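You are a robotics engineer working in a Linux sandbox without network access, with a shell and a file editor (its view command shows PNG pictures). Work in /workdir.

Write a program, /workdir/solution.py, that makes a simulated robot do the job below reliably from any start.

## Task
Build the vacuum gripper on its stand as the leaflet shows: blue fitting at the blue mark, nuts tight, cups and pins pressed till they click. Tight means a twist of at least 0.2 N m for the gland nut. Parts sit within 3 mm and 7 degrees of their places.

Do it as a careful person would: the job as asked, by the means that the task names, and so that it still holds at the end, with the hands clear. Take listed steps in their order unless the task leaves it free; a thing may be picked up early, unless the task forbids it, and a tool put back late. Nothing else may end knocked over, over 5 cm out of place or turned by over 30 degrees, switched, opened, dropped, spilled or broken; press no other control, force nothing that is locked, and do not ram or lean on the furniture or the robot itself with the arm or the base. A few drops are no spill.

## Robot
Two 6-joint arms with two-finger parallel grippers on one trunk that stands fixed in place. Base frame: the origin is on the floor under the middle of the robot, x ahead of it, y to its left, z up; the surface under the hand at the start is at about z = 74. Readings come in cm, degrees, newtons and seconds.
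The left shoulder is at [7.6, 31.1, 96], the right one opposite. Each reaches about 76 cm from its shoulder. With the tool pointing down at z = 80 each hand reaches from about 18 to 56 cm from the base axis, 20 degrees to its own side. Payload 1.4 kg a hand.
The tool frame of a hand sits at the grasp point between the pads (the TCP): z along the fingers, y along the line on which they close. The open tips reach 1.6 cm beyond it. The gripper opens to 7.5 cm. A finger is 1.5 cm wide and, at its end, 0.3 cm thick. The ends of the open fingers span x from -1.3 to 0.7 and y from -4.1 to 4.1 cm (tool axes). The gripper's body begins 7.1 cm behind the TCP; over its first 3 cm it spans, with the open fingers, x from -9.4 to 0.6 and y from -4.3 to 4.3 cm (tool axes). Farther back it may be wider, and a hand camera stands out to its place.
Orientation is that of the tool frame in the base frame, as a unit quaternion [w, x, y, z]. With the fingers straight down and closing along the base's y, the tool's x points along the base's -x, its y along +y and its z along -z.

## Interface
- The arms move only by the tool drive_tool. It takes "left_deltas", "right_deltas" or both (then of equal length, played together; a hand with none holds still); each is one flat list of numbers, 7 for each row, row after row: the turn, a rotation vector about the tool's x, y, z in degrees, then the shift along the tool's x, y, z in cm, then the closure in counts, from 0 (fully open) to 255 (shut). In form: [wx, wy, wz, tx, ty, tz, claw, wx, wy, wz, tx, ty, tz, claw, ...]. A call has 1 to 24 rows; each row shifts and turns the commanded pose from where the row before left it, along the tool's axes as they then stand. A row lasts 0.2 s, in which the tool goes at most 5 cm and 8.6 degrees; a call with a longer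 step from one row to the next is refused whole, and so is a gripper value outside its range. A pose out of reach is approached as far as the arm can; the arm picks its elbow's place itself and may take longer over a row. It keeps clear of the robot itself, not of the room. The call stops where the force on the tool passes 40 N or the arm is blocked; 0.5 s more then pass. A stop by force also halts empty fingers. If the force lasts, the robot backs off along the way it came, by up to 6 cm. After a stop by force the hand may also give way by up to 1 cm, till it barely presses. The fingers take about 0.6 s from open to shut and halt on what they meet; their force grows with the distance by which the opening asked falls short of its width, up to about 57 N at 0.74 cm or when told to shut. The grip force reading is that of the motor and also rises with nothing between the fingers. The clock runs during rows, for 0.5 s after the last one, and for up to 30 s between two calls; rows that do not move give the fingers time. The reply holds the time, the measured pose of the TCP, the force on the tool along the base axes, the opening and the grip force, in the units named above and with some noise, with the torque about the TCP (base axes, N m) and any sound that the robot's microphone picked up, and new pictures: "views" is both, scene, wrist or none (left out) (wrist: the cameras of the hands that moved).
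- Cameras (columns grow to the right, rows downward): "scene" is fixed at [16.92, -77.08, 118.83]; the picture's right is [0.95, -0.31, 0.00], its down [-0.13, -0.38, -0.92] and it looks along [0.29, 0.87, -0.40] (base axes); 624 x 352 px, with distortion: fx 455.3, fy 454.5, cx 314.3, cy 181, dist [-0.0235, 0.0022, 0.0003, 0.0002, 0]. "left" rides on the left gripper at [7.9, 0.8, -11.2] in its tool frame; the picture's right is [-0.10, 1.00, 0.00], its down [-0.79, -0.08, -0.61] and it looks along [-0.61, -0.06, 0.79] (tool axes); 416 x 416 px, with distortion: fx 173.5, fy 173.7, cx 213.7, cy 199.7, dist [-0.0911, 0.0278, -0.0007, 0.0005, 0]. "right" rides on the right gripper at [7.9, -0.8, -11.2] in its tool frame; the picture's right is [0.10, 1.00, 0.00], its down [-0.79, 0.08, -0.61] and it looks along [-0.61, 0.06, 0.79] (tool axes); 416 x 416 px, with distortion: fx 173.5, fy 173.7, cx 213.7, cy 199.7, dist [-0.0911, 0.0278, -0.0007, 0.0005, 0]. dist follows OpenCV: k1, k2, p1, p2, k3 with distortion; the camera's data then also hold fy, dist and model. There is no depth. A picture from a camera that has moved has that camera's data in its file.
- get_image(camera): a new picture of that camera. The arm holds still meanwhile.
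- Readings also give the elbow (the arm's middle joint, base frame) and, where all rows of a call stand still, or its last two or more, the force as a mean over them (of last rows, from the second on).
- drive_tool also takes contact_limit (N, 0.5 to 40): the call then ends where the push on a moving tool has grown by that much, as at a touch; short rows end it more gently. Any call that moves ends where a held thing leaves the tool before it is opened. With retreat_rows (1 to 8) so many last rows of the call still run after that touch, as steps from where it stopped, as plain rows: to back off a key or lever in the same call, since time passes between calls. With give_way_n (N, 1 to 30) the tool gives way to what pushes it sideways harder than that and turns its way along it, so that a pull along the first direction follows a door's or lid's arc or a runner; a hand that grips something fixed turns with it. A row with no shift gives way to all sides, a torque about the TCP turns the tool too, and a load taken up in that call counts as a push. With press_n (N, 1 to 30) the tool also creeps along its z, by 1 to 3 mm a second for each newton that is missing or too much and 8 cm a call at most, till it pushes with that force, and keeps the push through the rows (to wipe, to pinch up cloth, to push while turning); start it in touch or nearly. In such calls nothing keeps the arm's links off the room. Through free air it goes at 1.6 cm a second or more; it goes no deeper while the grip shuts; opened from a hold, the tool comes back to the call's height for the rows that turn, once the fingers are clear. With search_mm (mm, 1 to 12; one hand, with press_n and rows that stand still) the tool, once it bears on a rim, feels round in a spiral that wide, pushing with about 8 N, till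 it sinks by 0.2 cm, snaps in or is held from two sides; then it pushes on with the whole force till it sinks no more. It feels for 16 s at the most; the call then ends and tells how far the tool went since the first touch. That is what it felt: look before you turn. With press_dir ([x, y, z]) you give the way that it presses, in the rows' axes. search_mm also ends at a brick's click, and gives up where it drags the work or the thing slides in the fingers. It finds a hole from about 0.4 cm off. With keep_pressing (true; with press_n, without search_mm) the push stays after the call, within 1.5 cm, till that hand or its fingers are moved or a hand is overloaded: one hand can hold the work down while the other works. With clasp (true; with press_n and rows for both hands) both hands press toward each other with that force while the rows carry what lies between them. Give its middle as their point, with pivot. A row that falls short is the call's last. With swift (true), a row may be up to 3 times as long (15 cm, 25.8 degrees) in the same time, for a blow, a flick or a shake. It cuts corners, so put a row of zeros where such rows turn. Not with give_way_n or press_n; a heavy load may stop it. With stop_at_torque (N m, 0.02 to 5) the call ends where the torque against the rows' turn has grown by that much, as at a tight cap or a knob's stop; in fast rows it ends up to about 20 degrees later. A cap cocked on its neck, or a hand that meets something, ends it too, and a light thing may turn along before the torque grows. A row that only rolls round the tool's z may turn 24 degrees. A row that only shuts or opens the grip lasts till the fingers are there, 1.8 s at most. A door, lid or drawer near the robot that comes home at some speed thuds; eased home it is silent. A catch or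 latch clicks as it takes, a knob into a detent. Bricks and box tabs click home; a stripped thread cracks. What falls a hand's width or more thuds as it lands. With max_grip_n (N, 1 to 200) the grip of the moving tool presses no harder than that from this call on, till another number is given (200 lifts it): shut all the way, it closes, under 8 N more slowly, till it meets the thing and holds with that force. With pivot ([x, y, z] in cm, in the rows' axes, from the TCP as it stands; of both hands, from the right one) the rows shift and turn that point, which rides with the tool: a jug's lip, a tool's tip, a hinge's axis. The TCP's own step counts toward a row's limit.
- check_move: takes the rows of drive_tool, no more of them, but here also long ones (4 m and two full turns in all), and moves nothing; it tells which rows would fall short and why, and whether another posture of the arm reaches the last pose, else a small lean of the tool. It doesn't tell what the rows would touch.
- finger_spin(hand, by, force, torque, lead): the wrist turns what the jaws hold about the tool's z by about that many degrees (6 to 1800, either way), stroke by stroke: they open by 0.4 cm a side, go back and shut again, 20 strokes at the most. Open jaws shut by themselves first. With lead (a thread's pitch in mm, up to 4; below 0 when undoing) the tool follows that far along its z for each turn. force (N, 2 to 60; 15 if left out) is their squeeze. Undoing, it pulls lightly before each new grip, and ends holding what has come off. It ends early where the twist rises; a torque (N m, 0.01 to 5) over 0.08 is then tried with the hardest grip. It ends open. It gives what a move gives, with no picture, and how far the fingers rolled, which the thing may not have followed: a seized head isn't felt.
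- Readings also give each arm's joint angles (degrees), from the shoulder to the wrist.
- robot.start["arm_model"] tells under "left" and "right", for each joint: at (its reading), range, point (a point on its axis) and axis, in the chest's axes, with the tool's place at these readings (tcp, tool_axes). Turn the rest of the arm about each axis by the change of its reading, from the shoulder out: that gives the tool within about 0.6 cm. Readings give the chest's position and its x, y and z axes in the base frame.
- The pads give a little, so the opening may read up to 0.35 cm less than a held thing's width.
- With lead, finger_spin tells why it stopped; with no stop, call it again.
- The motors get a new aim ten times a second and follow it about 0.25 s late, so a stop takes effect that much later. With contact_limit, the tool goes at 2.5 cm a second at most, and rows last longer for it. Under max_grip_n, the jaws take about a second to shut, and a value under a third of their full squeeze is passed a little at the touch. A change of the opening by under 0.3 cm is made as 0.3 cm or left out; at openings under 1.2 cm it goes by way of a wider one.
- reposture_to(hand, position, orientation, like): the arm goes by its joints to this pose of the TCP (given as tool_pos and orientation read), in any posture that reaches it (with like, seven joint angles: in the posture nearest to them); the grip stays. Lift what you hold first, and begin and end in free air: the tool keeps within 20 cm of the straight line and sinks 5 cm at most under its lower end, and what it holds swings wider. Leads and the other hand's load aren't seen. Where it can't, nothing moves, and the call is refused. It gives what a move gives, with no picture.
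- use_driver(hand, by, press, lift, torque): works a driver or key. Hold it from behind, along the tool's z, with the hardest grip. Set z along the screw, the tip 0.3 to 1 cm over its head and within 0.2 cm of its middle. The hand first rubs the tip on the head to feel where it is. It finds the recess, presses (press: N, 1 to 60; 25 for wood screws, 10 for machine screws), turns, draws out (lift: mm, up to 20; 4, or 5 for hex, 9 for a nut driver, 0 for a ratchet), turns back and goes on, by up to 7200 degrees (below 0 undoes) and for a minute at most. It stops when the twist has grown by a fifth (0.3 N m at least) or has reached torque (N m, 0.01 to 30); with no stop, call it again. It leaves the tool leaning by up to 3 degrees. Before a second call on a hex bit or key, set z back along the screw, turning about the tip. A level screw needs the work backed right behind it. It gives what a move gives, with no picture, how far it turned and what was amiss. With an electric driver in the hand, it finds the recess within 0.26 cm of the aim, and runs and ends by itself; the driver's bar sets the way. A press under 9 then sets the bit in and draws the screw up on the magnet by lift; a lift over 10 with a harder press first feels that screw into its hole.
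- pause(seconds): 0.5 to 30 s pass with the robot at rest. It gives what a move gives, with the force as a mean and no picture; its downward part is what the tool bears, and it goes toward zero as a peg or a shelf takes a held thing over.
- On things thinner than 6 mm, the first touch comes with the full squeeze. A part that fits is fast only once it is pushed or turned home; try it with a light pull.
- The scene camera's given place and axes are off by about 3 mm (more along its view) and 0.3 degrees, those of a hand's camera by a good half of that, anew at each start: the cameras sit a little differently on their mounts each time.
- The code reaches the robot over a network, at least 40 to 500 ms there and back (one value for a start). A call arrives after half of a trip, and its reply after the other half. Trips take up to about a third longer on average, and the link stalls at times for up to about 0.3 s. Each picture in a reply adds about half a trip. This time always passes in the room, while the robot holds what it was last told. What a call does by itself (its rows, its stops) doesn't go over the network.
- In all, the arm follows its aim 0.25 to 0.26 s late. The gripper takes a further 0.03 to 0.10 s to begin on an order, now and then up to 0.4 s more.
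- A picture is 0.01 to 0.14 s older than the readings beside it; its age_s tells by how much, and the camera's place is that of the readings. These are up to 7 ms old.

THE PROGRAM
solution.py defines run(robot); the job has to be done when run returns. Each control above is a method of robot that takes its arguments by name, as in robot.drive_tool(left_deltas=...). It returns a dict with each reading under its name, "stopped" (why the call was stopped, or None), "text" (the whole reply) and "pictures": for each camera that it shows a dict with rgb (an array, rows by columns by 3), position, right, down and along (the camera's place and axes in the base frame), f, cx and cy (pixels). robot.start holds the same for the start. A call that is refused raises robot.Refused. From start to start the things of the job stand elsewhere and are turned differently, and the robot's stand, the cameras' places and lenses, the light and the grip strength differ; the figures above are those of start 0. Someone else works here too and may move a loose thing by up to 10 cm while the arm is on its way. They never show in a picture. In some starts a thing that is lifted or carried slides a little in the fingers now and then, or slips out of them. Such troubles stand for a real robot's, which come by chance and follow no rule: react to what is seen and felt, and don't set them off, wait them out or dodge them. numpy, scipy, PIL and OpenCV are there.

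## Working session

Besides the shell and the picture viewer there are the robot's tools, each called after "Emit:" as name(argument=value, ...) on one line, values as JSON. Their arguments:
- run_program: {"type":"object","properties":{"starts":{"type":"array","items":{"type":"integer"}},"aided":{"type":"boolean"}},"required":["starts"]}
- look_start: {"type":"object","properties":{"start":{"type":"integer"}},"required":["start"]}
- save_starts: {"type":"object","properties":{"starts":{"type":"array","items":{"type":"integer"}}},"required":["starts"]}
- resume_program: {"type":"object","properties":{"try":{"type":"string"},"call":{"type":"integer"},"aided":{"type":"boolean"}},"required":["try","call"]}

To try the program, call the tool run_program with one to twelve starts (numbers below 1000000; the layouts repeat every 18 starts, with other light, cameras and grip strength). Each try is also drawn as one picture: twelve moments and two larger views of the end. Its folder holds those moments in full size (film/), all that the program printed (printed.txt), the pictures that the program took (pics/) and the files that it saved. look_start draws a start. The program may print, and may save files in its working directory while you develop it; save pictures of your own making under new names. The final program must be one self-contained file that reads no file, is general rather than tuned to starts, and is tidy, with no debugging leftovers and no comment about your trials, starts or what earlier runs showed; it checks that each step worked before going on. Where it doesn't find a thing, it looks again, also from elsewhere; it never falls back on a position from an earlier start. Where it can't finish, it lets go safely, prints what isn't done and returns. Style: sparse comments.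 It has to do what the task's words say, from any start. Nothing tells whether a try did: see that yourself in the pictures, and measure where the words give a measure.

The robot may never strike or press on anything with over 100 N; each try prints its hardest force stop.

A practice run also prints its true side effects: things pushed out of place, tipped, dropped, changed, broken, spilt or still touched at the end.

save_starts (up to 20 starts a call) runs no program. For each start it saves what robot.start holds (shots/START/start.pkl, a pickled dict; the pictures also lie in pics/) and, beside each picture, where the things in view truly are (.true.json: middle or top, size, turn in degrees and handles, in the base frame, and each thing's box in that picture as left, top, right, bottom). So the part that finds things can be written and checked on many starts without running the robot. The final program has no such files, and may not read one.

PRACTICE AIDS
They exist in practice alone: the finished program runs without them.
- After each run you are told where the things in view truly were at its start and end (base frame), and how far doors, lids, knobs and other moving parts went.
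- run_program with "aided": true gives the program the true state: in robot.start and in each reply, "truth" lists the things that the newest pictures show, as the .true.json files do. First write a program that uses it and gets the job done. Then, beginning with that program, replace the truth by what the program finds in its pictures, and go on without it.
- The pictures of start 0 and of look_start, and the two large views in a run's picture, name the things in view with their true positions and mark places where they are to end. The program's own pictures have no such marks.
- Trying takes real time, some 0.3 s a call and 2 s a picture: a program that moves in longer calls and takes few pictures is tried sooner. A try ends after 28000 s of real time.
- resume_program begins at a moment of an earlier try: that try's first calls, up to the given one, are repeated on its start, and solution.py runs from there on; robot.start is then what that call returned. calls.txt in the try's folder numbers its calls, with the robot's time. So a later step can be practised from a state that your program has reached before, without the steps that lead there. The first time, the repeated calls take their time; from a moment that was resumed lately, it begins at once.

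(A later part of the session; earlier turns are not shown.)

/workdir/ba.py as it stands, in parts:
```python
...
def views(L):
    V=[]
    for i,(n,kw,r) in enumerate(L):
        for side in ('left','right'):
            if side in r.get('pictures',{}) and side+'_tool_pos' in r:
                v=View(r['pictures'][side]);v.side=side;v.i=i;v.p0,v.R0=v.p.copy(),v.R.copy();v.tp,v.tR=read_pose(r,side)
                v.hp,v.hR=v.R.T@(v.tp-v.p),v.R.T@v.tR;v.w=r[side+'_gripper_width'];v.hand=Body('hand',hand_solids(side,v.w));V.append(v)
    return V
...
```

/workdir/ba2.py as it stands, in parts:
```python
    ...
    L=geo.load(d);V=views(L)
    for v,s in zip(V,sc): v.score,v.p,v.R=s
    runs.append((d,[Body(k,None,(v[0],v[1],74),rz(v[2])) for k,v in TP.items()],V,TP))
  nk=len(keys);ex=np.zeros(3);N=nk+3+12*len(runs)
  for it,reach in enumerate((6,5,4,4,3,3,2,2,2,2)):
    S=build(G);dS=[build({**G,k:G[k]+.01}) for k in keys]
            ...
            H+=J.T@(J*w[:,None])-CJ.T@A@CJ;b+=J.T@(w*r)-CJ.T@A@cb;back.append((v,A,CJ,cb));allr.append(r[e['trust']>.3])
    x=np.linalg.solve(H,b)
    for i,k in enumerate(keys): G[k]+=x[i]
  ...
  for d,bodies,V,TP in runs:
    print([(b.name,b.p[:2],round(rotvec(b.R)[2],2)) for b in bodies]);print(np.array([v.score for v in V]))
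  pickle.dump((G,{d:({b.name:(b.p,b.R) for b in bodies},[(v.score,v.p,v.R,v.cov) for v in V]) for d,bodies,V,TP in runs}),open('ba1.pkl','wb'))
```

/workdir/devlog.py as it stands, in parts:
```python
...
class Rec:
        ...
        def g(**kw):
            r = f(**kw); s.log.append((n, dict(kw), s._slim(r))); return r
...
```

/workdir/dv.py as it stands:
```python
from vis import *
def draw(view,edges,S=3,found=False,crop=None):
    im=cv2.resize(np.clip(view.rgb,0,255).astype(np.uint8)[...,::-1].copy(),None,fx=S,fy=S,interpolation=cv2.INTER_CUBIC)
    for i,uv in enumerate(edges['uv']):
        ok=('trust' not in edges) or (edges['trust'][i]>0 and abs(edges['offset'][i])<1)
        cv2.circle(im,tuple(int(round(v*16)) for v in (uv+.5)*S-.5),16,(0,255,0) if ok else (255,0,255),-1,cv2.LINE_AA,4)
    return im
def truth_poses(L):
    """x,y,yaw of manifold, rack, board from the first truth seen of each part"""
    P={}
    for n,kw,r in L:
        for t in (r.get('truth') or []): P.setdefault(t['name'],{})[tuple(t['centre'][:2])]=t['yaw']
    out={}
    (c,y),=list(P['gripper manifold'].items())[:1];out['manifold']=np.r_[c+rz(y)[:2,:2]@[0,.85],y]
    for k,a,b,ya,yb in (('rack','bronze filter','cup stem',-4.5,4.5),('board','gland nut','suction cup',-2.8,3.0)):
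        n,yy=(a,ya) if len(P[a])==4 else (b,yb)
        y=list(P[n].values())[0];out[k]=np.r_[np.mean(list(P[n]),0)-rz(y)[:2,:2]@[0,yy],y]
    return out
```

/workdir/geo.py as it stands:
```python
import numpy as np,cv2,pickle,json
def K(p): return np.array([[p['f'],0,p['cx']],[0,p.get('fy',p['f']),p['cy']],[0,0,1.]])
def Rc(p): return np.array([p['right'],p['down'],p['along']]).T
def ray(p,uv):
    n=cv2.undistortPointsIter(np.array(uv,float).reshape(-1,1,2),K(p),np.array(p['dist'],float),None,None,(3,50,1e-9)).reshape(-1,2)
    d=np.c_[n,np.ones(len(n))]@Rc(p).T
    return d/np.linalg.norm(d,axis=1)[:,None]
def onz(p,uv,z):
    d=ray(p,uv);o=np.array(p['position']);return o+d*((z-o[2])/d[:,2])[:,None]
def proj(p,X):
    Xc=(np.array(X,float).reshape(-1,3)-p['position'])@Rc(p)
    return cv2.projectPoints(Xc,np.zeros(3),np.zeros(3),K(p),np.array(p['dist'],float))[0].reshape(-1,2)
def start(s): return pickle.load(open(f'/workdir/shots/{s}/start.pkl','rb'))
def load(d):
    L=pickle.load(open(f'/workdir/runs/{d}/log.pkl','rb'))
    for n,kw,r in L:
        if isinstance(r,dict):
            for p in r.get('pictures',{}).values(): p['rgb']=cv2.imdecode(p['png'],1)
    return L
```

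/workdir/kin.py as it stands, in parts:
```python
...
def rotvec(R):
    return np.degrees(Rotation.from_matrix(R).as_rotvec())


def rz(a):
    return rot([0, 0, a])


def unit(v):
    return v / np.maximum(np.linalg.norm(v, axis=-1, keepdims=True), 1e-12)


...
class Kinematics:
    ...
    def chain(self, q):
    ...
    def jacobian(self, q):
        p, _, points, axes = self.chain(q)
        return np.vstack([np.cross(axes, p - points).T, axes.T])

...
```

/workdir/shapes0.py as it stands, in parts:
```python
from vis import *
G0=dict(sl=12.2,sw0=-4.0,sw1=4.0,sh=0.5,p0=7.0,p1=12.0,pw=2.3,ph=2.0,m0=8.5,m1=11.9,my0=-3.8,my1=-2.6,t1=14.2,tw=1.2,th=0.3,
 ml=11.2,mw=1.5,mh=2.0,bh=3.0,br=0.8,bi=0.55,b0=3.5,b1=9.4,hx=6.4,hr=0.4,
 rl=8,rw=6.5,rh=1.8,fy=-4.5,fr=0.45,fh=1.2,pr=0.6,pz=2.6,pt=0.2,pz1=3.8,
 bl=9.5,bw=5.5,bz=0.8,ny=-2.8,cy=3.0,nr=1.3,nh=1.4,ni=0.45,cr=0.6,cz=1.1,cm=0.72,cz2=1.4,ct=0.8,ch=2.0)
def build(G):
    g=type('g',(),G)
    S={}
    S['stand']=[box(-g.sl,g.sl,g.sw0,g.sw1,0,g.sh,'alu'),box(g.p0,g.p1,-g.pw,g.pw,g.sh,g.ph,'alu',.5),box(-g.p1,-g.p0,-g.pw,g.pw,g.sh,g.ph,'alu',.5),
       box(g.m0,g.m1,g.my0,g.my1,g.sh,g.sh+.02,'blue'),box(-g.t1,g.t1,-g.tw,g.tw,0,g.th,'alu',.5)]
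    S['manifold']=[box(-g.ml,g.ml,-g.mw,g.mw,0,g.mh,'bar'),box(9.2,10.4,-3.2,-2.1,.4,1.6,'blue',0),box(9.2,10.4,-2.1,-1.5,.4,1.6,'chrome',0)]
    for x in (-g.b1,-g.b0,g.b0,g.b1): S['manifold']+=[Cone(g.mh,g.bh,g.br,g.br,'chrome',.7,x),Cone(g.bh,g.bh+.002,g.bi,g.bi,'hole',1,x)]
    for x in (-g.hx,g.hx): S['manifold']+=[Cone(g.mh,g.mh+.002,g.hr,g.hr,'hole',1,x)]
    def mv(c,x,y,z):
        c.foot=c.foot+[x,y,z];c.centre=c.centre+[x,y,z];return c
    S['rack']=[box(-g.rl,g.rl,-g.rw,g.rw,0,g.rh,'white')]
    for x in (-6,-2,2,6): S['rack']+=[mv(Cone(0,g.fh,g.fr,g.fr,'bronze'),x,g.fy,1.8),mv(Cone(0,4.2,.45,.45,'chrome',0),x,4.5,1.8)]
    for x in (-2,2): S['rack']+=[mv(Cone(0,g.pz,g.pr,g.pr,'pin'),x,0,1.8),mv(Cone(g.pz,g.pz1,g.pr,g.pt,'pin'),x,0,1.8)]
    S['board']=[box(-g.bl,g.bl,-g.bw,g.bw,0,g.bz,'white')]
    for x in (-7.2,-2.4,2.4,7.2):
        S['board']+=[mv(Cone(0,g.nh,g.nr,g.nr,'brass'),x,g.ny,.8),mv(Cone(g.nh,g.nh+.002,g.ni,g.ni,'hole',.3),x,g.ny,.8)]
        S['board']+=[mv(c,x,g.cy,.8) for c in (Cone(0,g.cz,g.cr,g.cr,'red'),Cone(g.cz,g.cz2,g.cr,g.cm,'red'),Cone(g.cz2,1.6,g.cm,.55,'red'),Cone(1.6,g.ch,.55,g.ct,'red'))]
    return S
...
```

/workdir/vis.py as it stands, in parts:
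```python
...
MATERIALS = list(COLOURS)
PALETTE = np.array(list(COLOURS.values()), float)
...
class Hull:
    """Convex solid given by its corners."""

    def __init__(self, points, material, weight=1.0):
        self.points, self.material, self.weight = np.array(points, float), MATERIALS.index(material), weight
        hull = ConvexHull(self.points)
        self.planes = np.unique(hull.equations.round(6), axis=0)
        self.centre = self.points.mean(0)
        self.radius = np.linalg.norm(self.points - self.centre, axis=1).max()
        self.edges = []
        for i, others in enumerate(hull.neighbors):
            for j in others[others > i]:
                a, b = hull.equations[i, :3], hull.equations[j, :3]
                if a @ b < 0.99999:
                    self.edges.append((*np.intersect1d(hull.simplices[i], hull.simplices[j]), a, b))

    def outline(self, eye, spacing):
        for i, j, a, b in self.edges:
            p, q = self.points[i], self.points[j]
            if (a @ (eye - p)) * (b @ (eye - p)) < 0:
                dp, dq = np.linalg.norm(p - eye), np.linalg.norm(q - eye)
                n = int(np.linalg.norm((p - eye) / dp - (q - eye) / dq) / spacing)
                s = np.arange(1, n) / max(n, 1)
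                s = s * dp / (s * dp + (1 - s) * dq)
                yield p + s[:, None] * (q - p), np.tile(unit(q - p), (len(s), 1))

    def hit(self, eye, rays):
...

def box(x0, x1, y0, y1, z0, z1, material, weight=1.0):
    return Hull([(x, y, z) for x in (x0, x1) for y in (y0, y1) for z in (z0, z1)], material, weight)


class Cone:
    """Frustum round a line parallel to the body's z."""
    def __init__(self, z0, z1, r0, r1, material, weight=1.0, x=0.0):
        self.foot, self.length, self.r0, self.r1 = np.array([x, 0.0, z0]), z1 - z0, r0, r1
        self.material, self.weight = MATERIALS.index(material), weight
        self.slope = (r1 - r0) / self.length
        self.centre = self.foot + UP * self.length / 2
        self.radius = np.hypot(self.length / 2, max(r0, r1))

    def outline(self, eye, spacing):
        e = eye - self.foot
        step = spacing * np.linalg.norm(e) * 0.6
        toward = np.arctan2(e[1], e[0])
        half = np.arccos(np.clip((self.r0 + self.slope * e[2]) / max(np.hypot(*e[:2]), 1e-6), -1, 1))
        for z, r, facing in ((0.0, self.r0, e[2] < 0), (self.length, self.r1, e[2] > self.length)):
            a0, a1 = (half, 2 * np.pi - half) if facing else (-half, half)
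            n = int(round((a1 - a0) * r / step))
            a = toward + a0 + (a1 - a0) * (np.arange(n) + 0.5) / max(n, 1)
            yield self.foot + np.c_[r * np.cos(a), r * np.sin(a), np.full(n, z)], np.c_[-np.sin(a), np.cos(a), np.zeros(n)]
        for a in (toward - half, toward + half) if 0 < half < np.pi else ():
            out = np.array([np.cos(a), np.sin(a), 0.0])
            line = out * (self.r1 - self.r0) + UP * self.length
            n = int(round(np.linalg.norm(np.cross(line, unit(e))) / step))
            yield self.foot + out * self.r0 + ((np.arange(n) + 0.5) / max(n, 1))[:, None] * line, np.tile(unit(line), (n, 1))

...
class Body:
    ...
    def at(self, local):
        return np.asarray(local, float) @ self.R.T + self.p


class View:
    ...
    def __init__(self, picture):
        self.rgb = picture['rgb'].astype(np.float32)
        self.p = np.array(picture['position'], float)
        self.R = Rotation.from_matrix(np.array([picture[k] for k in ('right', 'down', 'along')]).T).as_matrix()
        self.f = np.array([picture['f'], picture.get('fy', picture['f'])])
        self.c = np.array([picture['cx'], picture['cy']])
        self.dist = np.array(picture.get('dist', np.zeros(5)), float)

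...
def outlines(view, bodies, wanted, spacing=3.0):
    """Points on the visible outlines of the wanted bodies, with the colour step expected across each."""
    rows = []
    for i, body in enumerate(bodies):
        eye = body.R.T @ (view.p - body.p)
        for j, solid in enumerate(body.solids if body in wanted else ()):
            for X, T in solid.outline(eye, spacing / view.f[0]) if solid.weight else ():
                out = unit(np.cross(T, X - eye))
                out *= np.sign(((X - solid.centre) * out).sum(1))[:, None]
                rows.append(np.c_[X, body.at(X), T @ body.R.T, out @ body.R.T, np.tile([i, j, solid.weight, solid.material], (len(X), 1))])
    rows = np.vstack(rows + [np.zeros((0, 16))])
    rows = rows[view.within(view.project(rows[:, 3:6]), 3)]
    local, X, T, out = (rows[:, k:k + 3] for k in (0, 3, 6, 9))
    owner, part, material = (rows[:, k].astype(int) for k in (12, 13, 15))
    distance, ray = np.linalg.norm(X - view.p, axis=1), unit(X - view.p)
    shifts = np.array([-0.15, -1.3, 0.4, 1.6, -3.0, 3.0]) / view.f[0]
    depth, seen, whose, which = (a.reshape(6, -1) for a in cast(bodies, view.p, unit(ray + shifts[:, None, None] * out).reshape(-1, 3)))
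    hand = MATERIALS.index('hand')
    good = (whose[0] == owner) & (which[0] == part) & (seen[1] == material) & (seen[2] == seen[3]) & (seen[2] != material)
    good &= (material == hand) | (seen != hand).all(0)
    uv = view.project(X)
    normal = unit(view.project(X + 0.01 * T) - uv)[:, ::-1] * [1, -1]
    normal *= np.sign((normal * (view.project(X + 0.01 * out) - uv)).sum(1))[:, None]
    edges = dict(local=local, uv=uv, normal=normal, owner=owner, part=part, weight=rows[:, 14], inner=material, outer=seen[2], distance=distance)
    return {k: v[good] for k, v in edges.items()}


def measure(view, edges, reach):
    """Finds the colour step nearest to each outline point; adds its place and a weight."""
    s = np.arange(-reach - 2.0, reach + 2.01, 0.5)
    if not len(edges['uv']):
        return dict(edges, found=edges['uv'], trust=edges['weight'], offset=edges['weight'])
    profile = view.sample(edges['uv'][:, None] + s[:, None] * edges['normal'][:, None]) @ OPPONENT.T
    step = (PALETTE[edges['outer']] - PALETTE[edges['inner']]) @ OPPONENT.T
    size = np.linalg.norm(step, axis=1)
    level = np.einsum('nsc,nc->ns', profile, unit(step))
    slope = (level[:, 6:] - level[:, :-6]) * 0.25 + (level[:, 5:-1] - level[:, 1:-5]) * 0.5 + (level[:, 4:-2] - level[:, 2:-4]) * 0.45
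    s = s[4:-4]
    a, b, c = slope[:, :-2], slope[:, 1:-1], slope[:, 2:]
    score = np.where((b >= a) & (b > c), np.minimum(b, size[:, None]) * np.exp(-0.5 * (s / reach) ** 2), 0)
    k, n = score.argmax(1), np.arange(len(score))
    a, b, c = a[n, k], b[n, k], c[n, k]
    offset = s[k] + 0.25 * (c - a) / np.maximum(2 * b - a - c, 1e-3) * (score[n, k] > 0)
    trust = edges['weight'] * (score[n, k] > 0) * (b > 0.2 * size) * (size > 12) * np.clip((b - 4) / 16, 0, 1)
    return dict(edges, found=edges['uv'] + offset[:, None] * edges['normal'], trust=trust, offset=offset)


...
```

View /workdir/v/a.png

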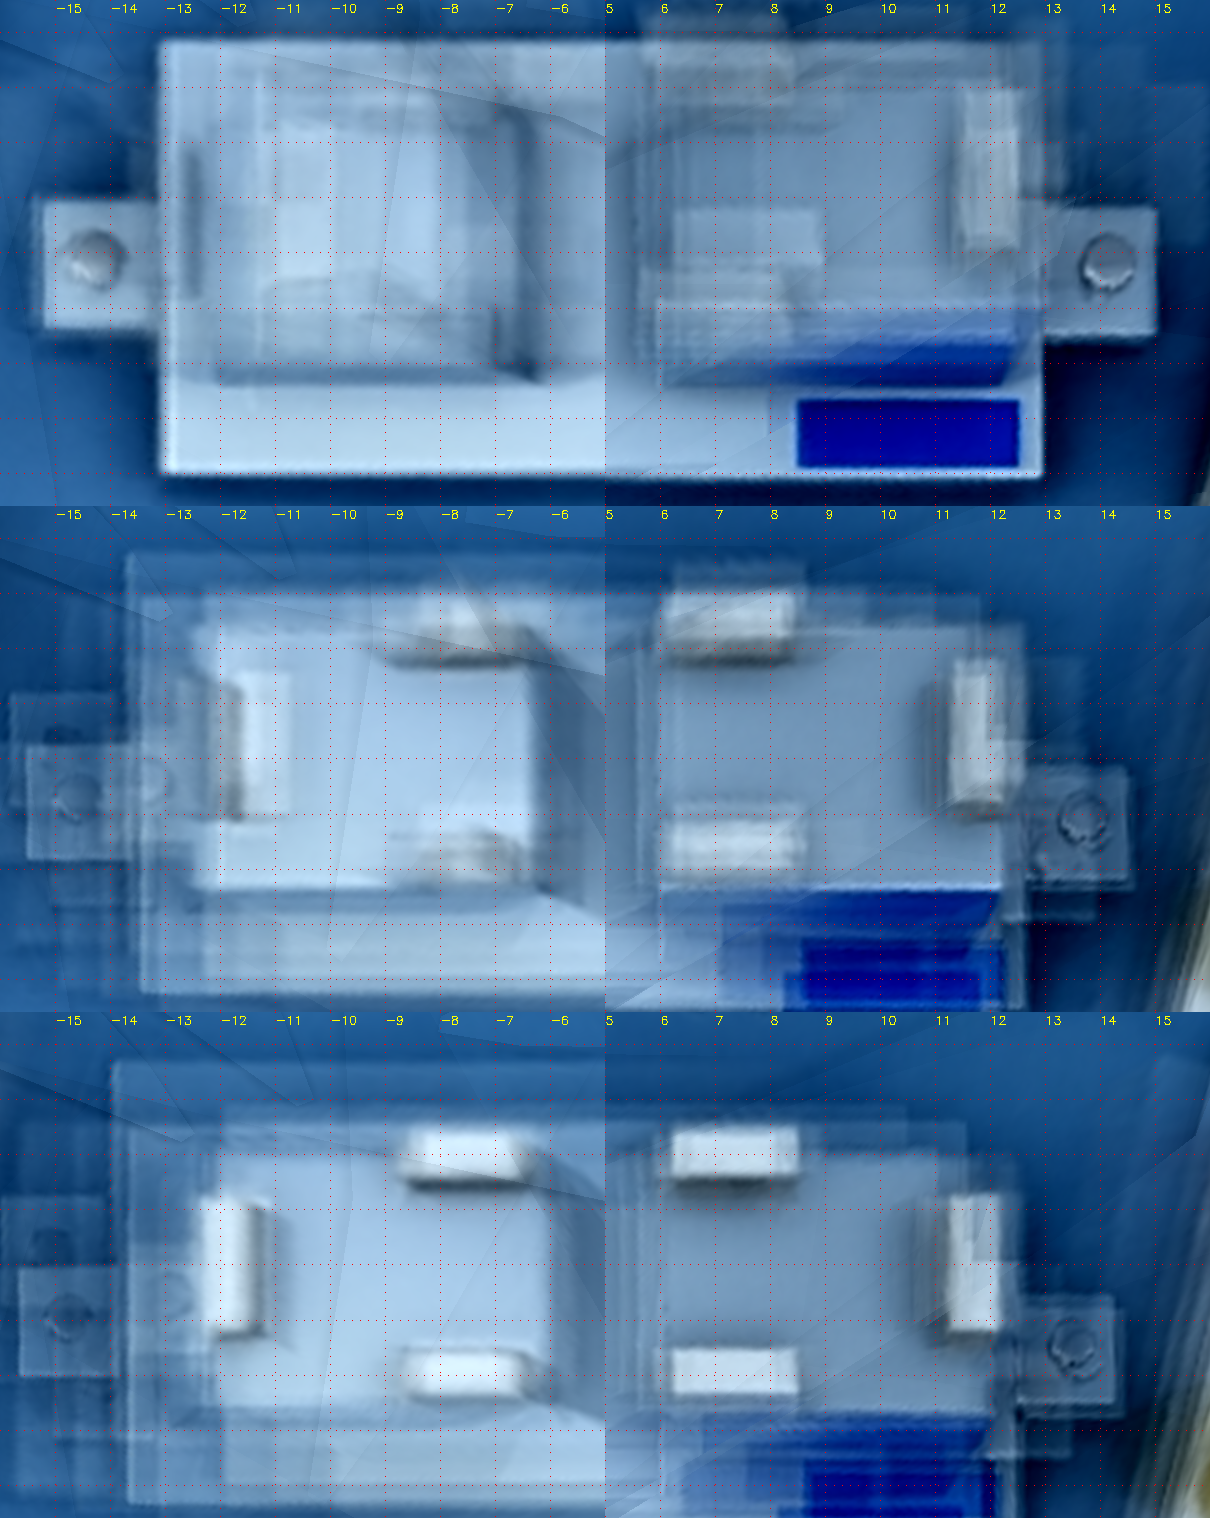

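```bash
cd /workdir; python3 - <<'E'
import re
s=open('vis.py').read()
s=s.replace('''    def __init__(self, points, material, weight=1.0):
        self.points, self.material, self.weight = np.array(points, float), MATERIALS.index(material), weight
''','''    def __init__(self, points, material, weight=1.0, crease=0.0, base=1.0):
        self.points, self.material = np.array(points, float), MATERIALS.index(material)
        self.weight, self.crease, self.base = weight, crease, base
''')
s=s.replace('''            if (a @ (eye - p)) * (b @ (eye - p)) < 0:
                dp''','''            front = int(a @ (eye - p) > 0) + int(b @ (eye - p) > 0)
            weight = [0, self.base if min(a[2], b[2]) < -0.99 else 1, self.crease if max(a[2], b[2]) > 0.99 else 0][front]
            if weight:
                dp''')
s=s.replace('''np.tile(unit(q - p), (len(s), 1))
''','''unit(q - p), (a + b) * [1, 1, front == 1], weight, front == 2
''')
s=s.replace('''def box(x0, x1, y0, y1, z0, z1, material, weight=1.0):
    return Hull([(x, y, z) for x in (x0, x1) for y in (y0, y1) for z in (z0, z1)], material, weight)''','''def box(x0, x1, y0, y1, z0, z1, *style):
    return Hull([(x, y, z) for x in (x0, x1) for y in (y0, y1) for z in (z0, z1)], *style)''')
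s=s.replace('''            yield self.foot + np.c_[r * np.cos(a), r * np.sin(a), np.full(n, z)], np.c_[-np.sin(a), np.cos(a), np.zeros(n)]
''','''            X = self.foot + np.c_[r * np.cos(a), r * np.sin(a), np.full(n, z)]
            yield X, np.c_[-np.sin(a), np.cos(a), np.zeros(n)], X - self.centre, 1, False
''')
s=s.replace('''* line, np.tile(unit(line), (n, 1))''','''* line, unit(line), out, 1, False''')
a=s.index("            for X, T in solid.outline");b=s.index("    rows = rows[view.within")
s=s[:a]+'''            for X, T, away, weight, crease in solid.outline(eye, spacing / view.f[0]) if solid.weight else ():
                row = np.empty((len(X), 17))
                row[:, :3], row[:, 3:6], row[:, 6:9], row[:, 9:12] = X, body.at(X), T @ body.R.T, away @ body.R.T
                row[:, 12:] = i, j, solid.weight * weight, solid.material, crease
                rows.append(row)
    rows = np.vstack(rows + [np.zeros((0, 17))])
'''+s[b:]
s=s.replace('''    local, X, T, out = (''','''    local, X, T, away = (''')
s=s.replace('''    shifts = np.array([-0.15''','''    out = unit(np.cross(T, ray))
    out *= np.sign((away * out).sum(1))[:, None]
    crease = rows[:, 16] > 0
    shifts = np.array([-0.15''')
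s=s.replace(''' & (seen[2] == seen[3]) & (seen[2] != material)
''','''
    good &= np.where(crease, (seen[3] == material) | (seen[3] == 0), (seen[2] == seen[3]) & (seen[2] != material))
''')
s=s.replace('''inner=material, outer=seen[2], distance=distance)''','''inner=material, outer=seen[2],
                 step=PALETTE[seen[2]] * (1 - 0.3 * crease[:, None]) - PALETTE[material])''')
s=s.replace('''(PALETTE[edges['outer']] - PALETTE[edges['inner']]) @''','''edges['step'] @''')
s=s.replace("picture['cy']])","picture['cy']]) - 0.5")
open('vis.py','w').write(s)
s=open('shapes0.py').read()
s=s.replace("sl=12.2,sw0=-4.0,sw1=4.0,sh=0.5,p0=7.0,p1=12.0,pw=2.3,ph=2.0,m0=8.5,m1=11.9,my0=-3.8,my1=-2.6,t1=14.2","sl=13,sw=4.0,sh=0.6,p0=6.2,p1=12.3,pw=2.35,ph=2.3,m0=8.6,m1=12.6,my0=-3.8,my1=-2.6,g0=6.3,g1=8.7,gy0=1.6,gy1=2.4,gh=3.0,e0=11.35,e1=12.2,ew=1.2,t1=15.2")
s=s.replace("b0=3.5,b1=9.4,hx=6.4,hr=0.4","b0=3.08,b1=9.25,hx=6.17,hr=0.35").replace("br=0.8,","br=0.75,")
a=s.index("    S['stand']");b=s.index("    S['manifold']=")
s=s[:a]+'''    S['stand']=[box(-g.sl,g.sl,-g.sw,g.sw,0,g.sh,'alu',1,1,0),box(g.m0,g.m1,g.my0,g.my1,g.sh,g.sh+.02,'blue'),box(-g.t1,g.t1,-g.tw,g.tw,0,g.th,'alu',.7,1,0)]
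    for k in (1,-1):
        S['stand']+=[box(k*g.p0,k*g.p1,-g.pw,g.pw,g.sh,g.ph,'alu',.5,.6,0),box(k*g.e0,k*g.e1,-g.ew,g.ew,g.ph,g.gh,'white',.3,.5,0)]
        S['stand']+=[box(k*g.g0,k*g.g1,j*g.gy0,j*g.gy1,g.ph,g.gh,'white',.3,.5,0) for j in (1,-1)]
'''+s[b:]
s=s.replace("g.mh,'bar')","g.mh,'bar',1,.3,.05)").replace("g.rh,'white')","g.rh,'white',1,.5,.05)").replace("g.bz,'white')","g.bz,'white',1,.5,.05)")
open('shapes0.py','w').write(s)
s=open('ba2.py').read()
s=s.replace('''    for v,s in zip(V,sc): v.score,v.p,v.R=s
    runs.append((d,[Body(k,None,(v[0],v[1],74),rz(v[2])) for k,v in TP.items()],V,TP))''','''    D1=pickle.load(open('ba1.pkl','rb'))[1][d]
    for v,s in zip(V,D1[1]): v.score,v.p,v.R,_=s
    runs.append((d,[Body(k,None,*v) for k,v in D1[0].items()],V,TP))''').replace("(6,5,4,4,3,3,2,2,2,2)","(4,3,3,3,2,2,2,2,2,2)").replace("it==4","it==2")
s+='''  import collections
  C=collections.defaultdict(list)
  for d,bodies,V,TP in runs:
    for v in V:
        e=v.e
        for i in np.flatnonzero(e['trust']>0):
            if v.score>.7: C[(bodies[e['owner'][i]].name,MATERIALS[e['inner'][i]],MATERIALS[e['outer'][i]],'low' if e['local'][i,2]<.01 else '')].append(e['res'][i])
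  for k,r in sorted(C.items()):
    if len(r)>150: print(k,len(r),'%.2f %.2f'%(np.median(r),1.48*np.median(abs(r-np.median(r)))))
'''
open('ba2.py','w').write(s)
E
export OMP_NUM_THREADS=1; time python3 ba2.py
```

```text
0 0.3824030129929973 [0.55 0.06 0.27] 0.6958116149380109
1 0.15510989103933703 [0.6  0.07 0.21] 0.8182183341793781
2 0.2147440403168846 [0.61 0.06 0.1 ] 0.8096919092642256
3 0.1465550623826495 [0.61 0.08 0.14] 0.8309240981137117
4 0.14434266707953886 [0.61 0.08 0.16] 0.8323445066540869
5 0.14210136482526686 [0.61 0.09 0.18] 0.8323580561214797
6 0.141910775076864 [0.61 0.09 0.19] 0.8323803954973592
7 0.14202457075382047 [0.61 0.09 0.19] 0.832337110376629
8 0.14184683500914388 [0.61 0.09 0.19] 0.8323613239934208
9 0.1417108342351392 [0.61 0.09 0.19] 0.8324042875338331
{'sl': 12.963, 'sw': 3.95, 'sh': 0.653, 'p0': 6.04, 'p1': 12.178, 'pw': 2.376, 'ph': 2.463, 'm0': 8.502, 'm1': 12.541, 'my0': -3.763, 'my1': -2.562, 'g0': 6.299, 'g1': 8.517, 'gy0': 1.56, 'gy1': 2.345, 'gh': 3.204, 'e0': 11.266, 'e1': 12.106, 'ew': 1.185, 't1': 15.169, 'tw': 1.165, 'th': 0.282, 'ml': 11.193, 'mw': 1.501, 'mh': 1.95, 'bh': 2.9, 'br': 0.713, 'bi': 0.543, 'b0': 3.076, 'b1': 9.231, 'hx': 6.153, 'hr': 0.362, 'rl': 7.995, 'rw': 6.489, 'rh': 1.693, 'fy': -4.495, 'fr': 0.458, 'fh': 1.071, 'pr': 0.576, 'pz': 2.333, 'pt': 0.228, 'pz1': 3.549, 'bl': 9.488, 'bw': 5.485, 'bz': 0.699, 'ny': -2.8, 'cy': 2.997, 'nr': 1.307, 'nh': 1.291, 'ni': 0.442, 'cr': 0.622, 'cz': 1.142, 'cm': 0.729, 'cz2': 1.281, 'ct': 0.788, 'ch': 1.902}
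[('manifold', array([30.71,  8.18]), np.float64(90.79)), ('rack', array([49.5 , 29.11]), np.float64(-102.45)), ('board', array([ 45.24, -24.02]), np.float64(-104.24)), ('stand', array([46.81,  2.53]), np.float64(-90.01))]
[0.9  0.83 0.93 0.92 0.95 0.92 0.97 0.93 0.95 0.92 0.96 0.95 0.95 0.94 0.94 0.88 0.95 0.95 0.95 0.9  0.92 0.91 0.85 0.88 0.89 0.88 0.89 0.88 0.9  0.9  0.92 0.91 0.91 0.91 0.9  0.89 0.88 0.92 0.94
 0.83 0.86 0.92 0.85 0.94 0.96 0.96 0.89 0.89 0.91 0.88 0.91 0.89 0.9  0.87 0.8  0.84 0.85 0.83 0.86 0.87 0.83 0.83 0.9  0.91 0.91 0.92]
[('manifold', array([25.87,  4.89]), np.float64(-60.51)), ('rack', array([36.5 , 33.17]), np.float64(-108.75)), ('board', array([ 41.14, -24.63]), np.float64(-76.38)), ('stand', array([41.79,  4.11]), np.float64(-90.05))]
[0.87 0.83 0.83 0.7  0.83 0.8  0.86 0.83 0.86 0.88 0.88 0.97 0.86 0.82 0.82 0.74 0.7  0.7  0.66 0.76 0.7  0.68 0.82 0.82 0.77 0.79 0.85 0.81 0.6  0.78 0.82 0.83 0.83 0.84 0.89 0.84 0.9  0.96 0.9
 0.88 0.97 0.9  0.86 0.87 0.73 0.76 0.77 0.35 0.75 0.37 0.7  0.79 0.78 0.53 0.71 0.82 0.76 0.75 0.86 0.74 0.73 0.68 0.89 0.9  0.9  0.89]
[('manifold', array([27.02, -3.17]), np.float64(93.31)), ('rack', array([27.5 , 30.35]), np.float64(-64.1)), ('board', array([ 43.29, -23.98]), np.float64(-89.53)), ('stand', array([41.8 , -1.99]), np.float64(-90.09))]
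[0.83 0.88 0.87 0.77 0.82 0.84 0.87 0.91 0.88 0.93 0.91 0.97 0.78 0.82 0.75 0.73 0.74 0.8  0.66 0.67 0.64 0.79 0.76 0.79 0.85 0.82 0.71 0.75 0.78 0.59 0.89 0.88 0.88 0.89 0.83 0.82 0.91 0.91 0.92
 0.84 0.83 0.83 0.87 0.92 0.84 0.85 0.74 0.76 0.66 0.8  0.67 0.75 0.5  0.84 0.83 0.73 0.82 0.77 0.81 0.7  0.78 0.75 0.84 0.84 0.84 0.86]
('board', 'brass', 'mat', '') 422 -0.12 0.28
('board', 'brass', 'white', '') 9507 -0.05 0.21
('board', 'hole', 'brass', '') 2667 -0.01 0.32
('board', 'red', 'mat', '') 1572 -0.03 0.24
('board', 'red', 'white', '') 6633 -0.00 0.18
('board', 'white', 'mat', '') 3392 0.01 0.11
('board', 'white', 'mat', 'low') 2556 -0.53 0.66
('board', 'white', 'white', '') 2579 0.04 0.24
('manifold', 'bar', 'mat', '') 3806 0.00 0.24
('manifold', 'bar', 'mat', 'low') 2711 0.19 0.24
('manifold', 'chrome', 'bar', '') 5269 -0.08 0.45
('manifold', 'hole', 'bar', '') 1526 0.05 0.33
('manifold', 'hole', 'chrome', '') 2267 0.01 0.35
('rack', 'bronze', 'white', '') 3503 -0.01 0.18
('rack', 'pin', 'mat', '') 229 0.03 0.19
('rack', 'pin', 'white', '') 3167 -0.01 0.22
('rack', 'white', 'mat', '') 3315 -0.00 0.13
('rack', 'white', 'mat', 'low') 1549 -0.19 0.24
('rack', 'white', 'white', '') 2113 0.05 0.23
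('stand', 'alu', 'alu', '') 6241 0.02 0.19
('stand', 'alu', 'mat', '') 4787 0.01 0.19
('stand', 'blue', 'alu', '') 665 -0.10 0.36
('stand', 'white', 'alu', '') 611 -0.08 0.60
('stand', 'white', 'mat', '') 329 0.02 0.30
('stand', 'white', 'white', '') 740 0.04 0.27
real	2m23.232s
user	2m22.621s
sys	0m0.572s
```

```bash
cd /workdir; python3 - <<'E'
import pickle
G,D=pickle.load(open('ba1.pkl','rb'))
G={k:round(float(v),3) for k,v in G.items()}
for k in 'sh ph gh th mh bh rh fh pz pz1 bz nh cz cz2 ch'.split(): G[k]=round(G[k]+.1,3)
G.update(rh=1.8,bz=.8,fb=.1,pb=.1,nb=.1,cb=.1,bb=2.05)
s=open('shapes0.py').read()
a=s.index('G0=');b=s.index('def build')
s=s[:a]+'G0='+repr(G)+'\n'+s[b:]
s=s.replace("Cone(0,g.fh","Cone(g.fb,g.fh").replace("Cone(0,g.pz","Cone(g.pb,g.pz").replace("Cone(0,g.nh","Cone(g.nb,g.nh").replace("Cone(0,g.cz","Cone(g.cb,g.cz").replace("Cone(g.mh,g.bh","Cone(g.bb,g.bh")
open('shapes0.py','w').write(s)
for d in D:
    for s in D[d][1]: s[1][2]+=.1
pickle.dump((G,D),open('ba1.pkl','wb'))
s=open('ba2.py').read()
s=s.replace("(4,3,3,3,2,2,2,2,2,2)","(3,2,2,2,2)").replace("it==2","it==22").replace("    x=np.linalg.solve(H,b)","    for k in ('rh','bz'): H[keys.index(k),keys.index(k)]+=1e9\n    x=np.linalg.solve(H,b)").replace("if len(r)>150","if 0").replace(";print(np.array([v.score for v in V]))","")
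open('ba2.py','w').write(s)
E
export OMP_NUM_THREADS=1; python3 ba2.py | tail -5
cat > armerr.py <<'E'
from ba import *
G,D=pickle.load(open('ba1.pkl','rb'))
DATA={}
for d in D:
    L=geo.load(d);V=views(L)
    for side in ('left','right'):
        k=Kinematics(L[0][2],side);rows=[];qp=k.at
        for v,(sc,p,R,cov) in zip(V,D[d][1]):
            if v.side!=side: continue
            q=np.array(L[v.i][2][side+'_joint angles'])[k.JOINTS];qp=np.array(L[v.i-1][2][side+'_joint angles'])[k.JOINTS]
            tp=p+R@v.hp;e=np.r_[tp-v.tp,rotvec(R@v.R0.T)]
            if sc>.6: rows.append((q,e,cov,np.sign(q-qp),v.tR,v.tp))
        DATA[d,side]=k,rows
pickle.dump(DATA,open('armerr.pkl','wb'))
for (d,side),(k,rows) in DATA.items():
    E=np.array([r[1] for r in rows]);dq=np.array([np.linalg.solve(k.jacobian(r[0])*np.r_[[np.pi/180]*3,1,1,1][:,None],r[1]) for r in rows])
    print(d,side,'mean',E.mean(0),'sd',E.std(0),'\n    dq',np.median(dq,0),dq.std(0),'meas',np.median([np.sqrt(np.diag(r[2])) for r in rows],0))
    if d=='004_start0' and side=='left':
        for r,x in list(zip(rows,dq))[::2]: print(r[0].round(0),r[1],x)
E
python3 armerr.py
```

```text
4 0.1370155602674889 [0.65 0.06 0.18] 0.8346316300255522
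{'sl': 12.964, 'sw': 3.948, 'sh': 0.753, 'p0': 6.037, 'p1': 12.176, 'pw': 2.373, 'ph': 2.564, 'm0': 8.504, 'm1': 12.549, 'my0': -3.762, 'my1': -2.559, 'g0': 6.308, 'g1': 8.518, 'gy0': 1.559, 'gy1': 2.343, 'gh': 3.306, 'e0': 11.268, 'e1': 12.105, 'ew': 1.184, 't1': 15.169, 'tw': 1.164, 'th': 0.382, 'ml': 11.21, 'mw': 1.512, 'mh': 2.022, 'bh': 2.989, 'br': 0.725, 'bi': 0.544, 'b0': 3.076, 'b1': 9.233, 'hx': 6.159, 'hr': 0.366, 'rl': 7.993, 'rw': 6.487, 'rh': 1.8, 'fy': -4.495, 'fr': 0.462, 'fh': 1.174, 'pr': 0.573, 'pz': 2.445, 'pt': 0.231, 'pz1': 3.649, 'bl': 9.487, 'bw': 5.481, 'bz': 0.8, 'ny': -2.797, 'cy': 3.006, 'nr': 1.312, 'nh': 1.393, 'ni': 0.443, 'cr': 0.617, 'cz': 1.244, 'cm': 0.73, 'cz2': 1.367, 'ct': 0.789, 'ch': 1.995, 'fb': 0.126, 'pb': 0.062, 'nb': 0.119, 'cb': 0.06, 'bb': 2.112}
[('manifold', array([30.71,  8.18]), np.float64(90.79)), ('rack', array([49.5 , 29.11]), np.float64(-102.44)), ('board', array([ 45.24, -24.02]), np.float64(-104.24)), ('stand', array([46.81,  2.53]), np.float64(-90.01))]
[('manifold', array([25.87,  4.89]), np.float64(-60.52)), ('rack', array([36.5 , 33.17]), np.float64(-108.74)), ('board', array([ 41.14, -24.63]), np.float64(-76.39)), ('stand', array([41.79,  4.09]), np.float64(-90.05))]
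[('manifold', array([27.03, -3.18]), np.float64(93.33)), ('rack', array([27.5 , 30.36]), np.float64(-64.1)), ('board', array([ 43.3 , -23.98]), np.float64(-89.53)), ('stand', array([41.8 , -1.99]), np.float64(-90.08))]Traceback (most recent call last):
  File "/workdir/armerr.py", line 10, in <module>
    q=np.array(L[v.i][2][side+'_joint angles'])[k.JOINTS];qp=np.array(L[v.i-1][2][side+'_joint angles'])[k.JOINTS]
                                                                      ~~~~~~~~~~~^^^^^^^^^^^^^^^^^^^^^^
KeyError: 'left_joint angles'
```

```bash
cd /workdir; sed -i "s/qp=np.array(L\[v.i-1\]\[2\]\[side+'_joint angles'\])/qp=np.array(L[v.i-1][2].get(side+'_joint angles',np.zeros(7)))/" armerr.py; python3 armerr.py
```

```text
004_start0 left mean [-0.26  0.17  0.24 -0.09  0.16  4.06] sd [0.21 0.3  0.13 0.77 0.89 0.26] 
    dq [-0.3  -0.71  0.43  0.49  0.61  3.85] [0.35 0.29 0.83 0.53 0.36 0.27] meas [0.02 0.01 0.02 0.05 0.09 0.03]
[-35.   4.  99.  77.  90. -34.] [-0.21 -0.08  0.35 -0.06 -0.43  4.4 ] [-0.83 -0.32 -0.53  0.56 -0.32  3.56]
[36.  9. 89. 66. 89. -4.] [-0.51  0.18  0.26 -0.14  0.39  4.15] [ 0.1  -0.94  0.49  0.58  0.76  4.2 ]
[  2.  35.  79.  52.  64. -62.] [-0.55  0.44  0.26 -0.38  1.89  3.77] [-0.56 -0.71  0.45  0.53  0.31  3.6 ]
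[  0.  42.  75.  59.  68. -82.] [-0.44  0.47  0.29  0.27  1.51  3.88] [-0.47 -0.51  0.15  0.47  0.46  3.67]
[  1.  43.  76.  56.  81. -60.] [-0.45  0.35  0.35 -0.19  0.58  4.37] [-0.58 -0.71  0.41  0.26  0.16  3.84]
[  1.  42.  79.  57. 120.  87.] [ 0.35  0.02  0.32  0.   -2.42  3.83] [ 0.01 -0.39 -0.05  0.23  0.15  4.42]
[ 44.  60.  41.  60. 115.  51.] [-0.36 -0.18 -0.02 -1.35 -0.74  3.44] [ 0.45 -1.4   2.77 -1.08  0.82  4.22]
[ 34.  66.  40.  72.  71. -81.] [-0.22  0.8   0.03  1.85  0.94  3.91] [-0.26 -0.56  0.96  0.15  1.17  3.81]
[28. 60. 41. 77. 92. 43.] [-0.09 -0.08  0.24  0.51 -0.53  4.28] [ 0.15 -1.35  1.94 -0.66  0.89  4.4 ]
[ 23.  38.  86.  39.  80. -30.] [-0.47  0.57  0.15 -0.05  1.03  4.37] [-0.49 -1.01  1.29 -0.04  0.7   3.91]
[ 48.  38.  92.  43.  73. -68.] [-0.09  0.86  0.09  1.67  0.65  3.94] [-0.41 -0.48  0.51  0.61  1.05  3.58]
[ 45.  25. 113.  20. 100.  23.] [-0.4   0.12  0.11 -0.84  0.6   3.76] [ 0.09 -0.7   0.68  0.52  0.51  4.01]
[ 44.  33.  99.  49.  91. -37.] [-0.13  0.54  0.26  0.67 -0.38  4.4 ] [-0.57 -0.52  0.32  0.45  0.64  3.85]
[ 31.   9. 123.  29.  86. -12.] [-0.42  0.25  0.24 -0.15  0.88  4.02] [-0.16 -0.81  0.26  0.95  0.68  3.85]
[ 24.  15. 120.  36.  89.  -8.] [-0.31  0.13  0.36  0.06  0.08  4.15] [-0.21 -0.97  0.33  0.66  0.62  3.89]
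[-18.  -3. 109.  69.  89. -17.] [-0.17 -0.09  0.41 -0.25 -0.26  4.17] [-0.56 -0.49 -0.49  0.74 -0.01  3.62]
[-18.  -3. 110.  69.  89. -17.] [-0.2  -0.03  0.4  -0.33 -0.17  4.4 ] [-0.77 -0.39 -0.56  0.81 -0.07  3.65]
004_start0 right mean [ 0.2  -0.45 -0.47 -0.11  1.07 -0.5 ] sd [0.16 0.32 0.28 0.9  0.32 0.21] 
    dq [-0.73  0.99 -0.62  0.72 -0.73 -0.15] [0.22 0.77 1.52 0.92 0.36 0.33] meas [0.01 0.01 0.01 0.05 0.1  0.03]
004_start5 left mean [ 0.18  0.06 -0.3   1.14 -0.02 -2.17] sd [0.16 0.33 0.17 0.84 0.82 0.16] 
    dq [ 0.3   1.04 -0.59  0.43  0.82 -1.9 ] [0.44 1.46 2.71 1.83 0.68 0.51] meas [0.02 0.02 0.02 0.07 0.12 0.03]
004_start5 right mean [-0.5   0.12  0.22  1.72 -1.37 -4.68] sd [0.25 0.27 0.13 0.99 1.07 0.29] 
    dq [ 0.04 -2.87  3.48 -2.94 -0.1   4.92] [0.71 0.73 1.94 1.35 0.31 0.63] meas [0.02 0.01 0.02 0.07 0.1  0.04]
004_start7 left mean [ 0.09  0.26 -0.5   1.77  1.32 -1.52] sd [0.2  0.51 0.25 1.37 0.69 0.17] 
    dq [ 0.1   1.88 -1.43  2.16  0.62 -1.5 ] [0.72 0.81 1.8  1.3  0.44 0.81] meas [0.02 0.02 0.02 0.06 0.11 0.03]
004_start7 right mean [ 0.05  0.29  0.02  0.   -2.33  1.83] sd [0.12 0.33 0.19 0.7  0.36 0.21] 
    dq [ 0.78 -1.49  1.88 -2.6   0.8  -1.23] [0.5  0.73 0.95 0.68 0.35 0.44] meas [0.02 0.02 0.02 0.08 0.11 0.04]
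```

```bash
cd /workdir; cat > armfit.py <<'E'
from kin import *
import pickle,sys
from scipy.optimize import minimize
np.set_printoptions(precision=3,suppress=True,linewidth=200)
DATA=pickle.load(open('armerr.pkl','rb'))
def skew(p): return np.cross(np.eye(3),p)
def feats(k,q,sg):
    p,R,P,A=k.chain(q);J=k.jacobian(q)*np.r_[[np.pi/180]*3,1,1,1][:,None]
    com=p+R@[-4.4,0,-12]
    masses=[(1.3,(P[1]+P[2])/2,1),(1.0,(P[2]+P[3])/2,2),(.8,(P[3]+P[4])/2,3),(1.0,com,5)]
    tau=np.array([sum(np.cross(c-P[j],[0,0,-m*.098])@A[j] for m,c,l in masses if l>=j) for j in range(6)])
    F={}
    for j in range(6):
        F['off%d'%j]=J[:,[j]];F['sag%d'%j]=J[:,[j]]*tau[j];F['dir%d'%j]=J[:,[j]]*sg[j];F['gain%d'%j]=J[:,[j]]*np.radians(q[j]-[15,40,80,55,90,0][j])
    F['lash4']=J[:,[4]]*np.tanh(tau[4]/.02)
    F['tool_t']=np.vstack([R,0*R]);F['tool_r']=np.vstack([0*R,R])
    F['base_t']=np.eye(6)[:,:3];F['base_r']=np.vstack([np.radians(np.cross(np.eye(3),p-P[0])).T,np.eye(3)])[:,:2]
    for n in (1,2,3):
        F['harm%d'%n]=np.hstack([J*np.sin(n*np.radians(q)),J*np.cos(n*np.radians(q))])
    return F,J
SETS=[]
for key,(k,rows) in DATA.items():
    rows=rows[:-3]
    FF=[feats(k,r[0],r[3]) for r in rows];names=list(FF[0][0]);n=len(rows)
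    Ks={a:(lambda M:M@M.T)(np.vstack([f[a] for f,J in FF])) for a in names}
    from scipy.linalg import block_diag
    for j in range(6): Ks['noise%d'%j]=block_diag(*[np.outer(J[:,j],J[:,j]) for f,J in FF])
    Ks['meas']=block_diag(*[r[2] for r in rows]);Ks['nt']=np.diag(np.tile([1,1,1,0,0,0.],n));Ks['nr']=np.diag(np.tile([0,0,0,1,1,1.],n))
    SETS.append((key,Ks,np.concatenate([r[1] for r in rows]),FF))
names=list(Ks)
def nll(x):
    f=0;g=np.zeros(len(x))
    for _,Ks,y,_ in SETS:
        K=sum(Ks[a]*np.exp(2*v) for a,v in zip(names,x));Ki=np.linalg.inv(K);al=Ki@y
        f+=.5*y@al+.5*np.linalg.slogdet(K)[1];M=Ki-np.outer(al,al)
        g+=[(M*Ks[a]).sum()*np.exp(2*v) for a,v in zip(names,x)]
    return f,g
r=minimize(nll,np.full(len(names),-1.5),jac=True,method='L-BFGS-B',bounds=[(-6,2)]*len(names))
print({a:round(float(np.exp(v)),3) for a,v in zip(names,r.x)})
for key,Ks,y,FF in SETS:
    K=sum(Ks[a]*np.exp(2*v) for a,v in zip(names,r.x));Ki=np.linalg.inv(K);al=Ki@y
    loo=np.array([np.linalg.solve(Ki[i:i+6,i:i+6],al[i:i+6]) for i in range(0,len(y),6)])
    co={a:np.exp(2*v)*np.vstack([f[a] for f,J in FF]).T@al for a,v in zip(names,r.x) if a in FF[0][0]}
    print(key,'loo',loo.std(0));print('   ',*[(p,np.concatenate([co[p+str(j)] for j in range(6)]).round(2).tolist()) for p in ('off','sag','dir')],co['lash4'],co['tool_t'],co['tool_r'])
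E
OMP_NUM_THREADS=1 python3 armfit.py
```

```text
{'off0': 0.117, 'sag0': 0.223, 'dir0': 0.097, 'gain0': 0.06, 'off1': 0.377, 'sag1': 0.047, 'dir1': 0.064, 'gain1': 0.003, 'off2': 0.282, 'sag2': 0.02, 'dir2': 0.002, 'gain2': 0.002, 'off3': 1.58, 'sag3': 0.455, 'dir3': 0.032, 'gain3': 0.002, 'off4': 0.488, 'sag4': 0.319, 'dir4': 0.064, 'gain4': 0.643, 'off5': 2.947, 'sag5': 0.223, 'dir5': 0.053, 'gain5': 0.032, 'lash4': 0.004, 'tool_t': 0.159, 'tool_r': 0.124, 'base_t': 0.43, 'base_r': 0.718, 'harm1': 0.005, 'harm2': 0.008, 'harm3': 0.002, 'noise0': 0.087, 'noise1': 0.051, 'noise2': 0.037, 'noise3': 0.028, 'noise4': 0.113, 'noise5': 0.002, 'meas': 1.994, 'nt': 0.002, 'nr': 0.002}
('004_start0', 'left') loo [0.047 0.067 0.035 0.085 0.143 0.11 ]
    ('off', [0.01, 0.29, -0.1, 0.19, 0.21, 4.27]) ('sag', [0.0, 0.04, -0.0, 0.48, 0.06, 0.0]) ('dir', [-0.08, -0.06, -0.0, -0.03, -0.06, -0.05]) [0.] [ 0.124 -0.04  -0.295] [ 0.008 -0.044 -0.006]
('004_start0', 'right') loo [0.049 0.054 0.052 0.084 0.143 0.102]
    ('off', [-0.23, 0.27, 0.4, 0.6, -1.02, 0.47]) ('sag', [0.0, 0.06, 0.02, 0.35, 0.06, 0.0]) ('dir', [-0.09, -0.07, -0.0, -0.01, -0.07, -0.06]) [0.] [-0.149 -0.114  0.142] [0.01  0.034 0.006]
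('004_start5', 'left') loo [0.1   0.195 0.075 0.148 0.81  0.125]
    ('off', [0.01, 0.52, 0.05, 0.93, 0.21, -2.23]) ('sag', [0.0, 0.05, -0.01, 0.46, 0.09, -0.0]) ('dir', [-0.07, -0.08, -0.0, -0.03, 0.0, -0.06]) [-0.] [-0.21  -0.117  0.181] [ 0.112 -0.18   0.009]
('004_start5', 'right') loo [0.069 0.091 0.05  0.15  0.132 0.132]
    ('off', [-0.1, -0.36, 0.41, -2.22, -0.51, 4.77]) ('sag', [0.0, 0.05, 0.01, 0.34, 0.07, 0.0]) ('dir', [-0.12, -0.06, -0.0, -0.0, -0.05, -0.04]) [0.] [ 0.128  0.06  -0.138] [ 0.194 -0.159  0.006]
('004_start7', 'left') loo [0.065 0.057 0.052 0.126 0.237 0.111]
    ('off', [0.07, 0.34, 0.24, 2.1, 0.08, -1.49]) ('sag', [0.0, 0.04, -0.01, 0.57, 0.05, -0.0]) ('dir', [-0.09, -0.06, 0.0, -0.06, -0.07, -0.04]) [0.] [ 0.009 -0.269  0.108] [0.016 0.189 0.015]
('004_start7', 'right') loo [0.049 0.045 0.046 0.12  0.156 0.09 ]
    ('off', [0.08, 0.09, 0.11, -2.08, 0.13, -1.92]) ('sag', [0.0, 0.04, 0.01, 0.42, 0.06, 0.0]) ('dir', [-0.11, -0.06, -0.0, -0.01, -0.07, -0.06]) [0.] [-0.217 -0.     0.087] [ 0.018 -0.118 -0.003]
```

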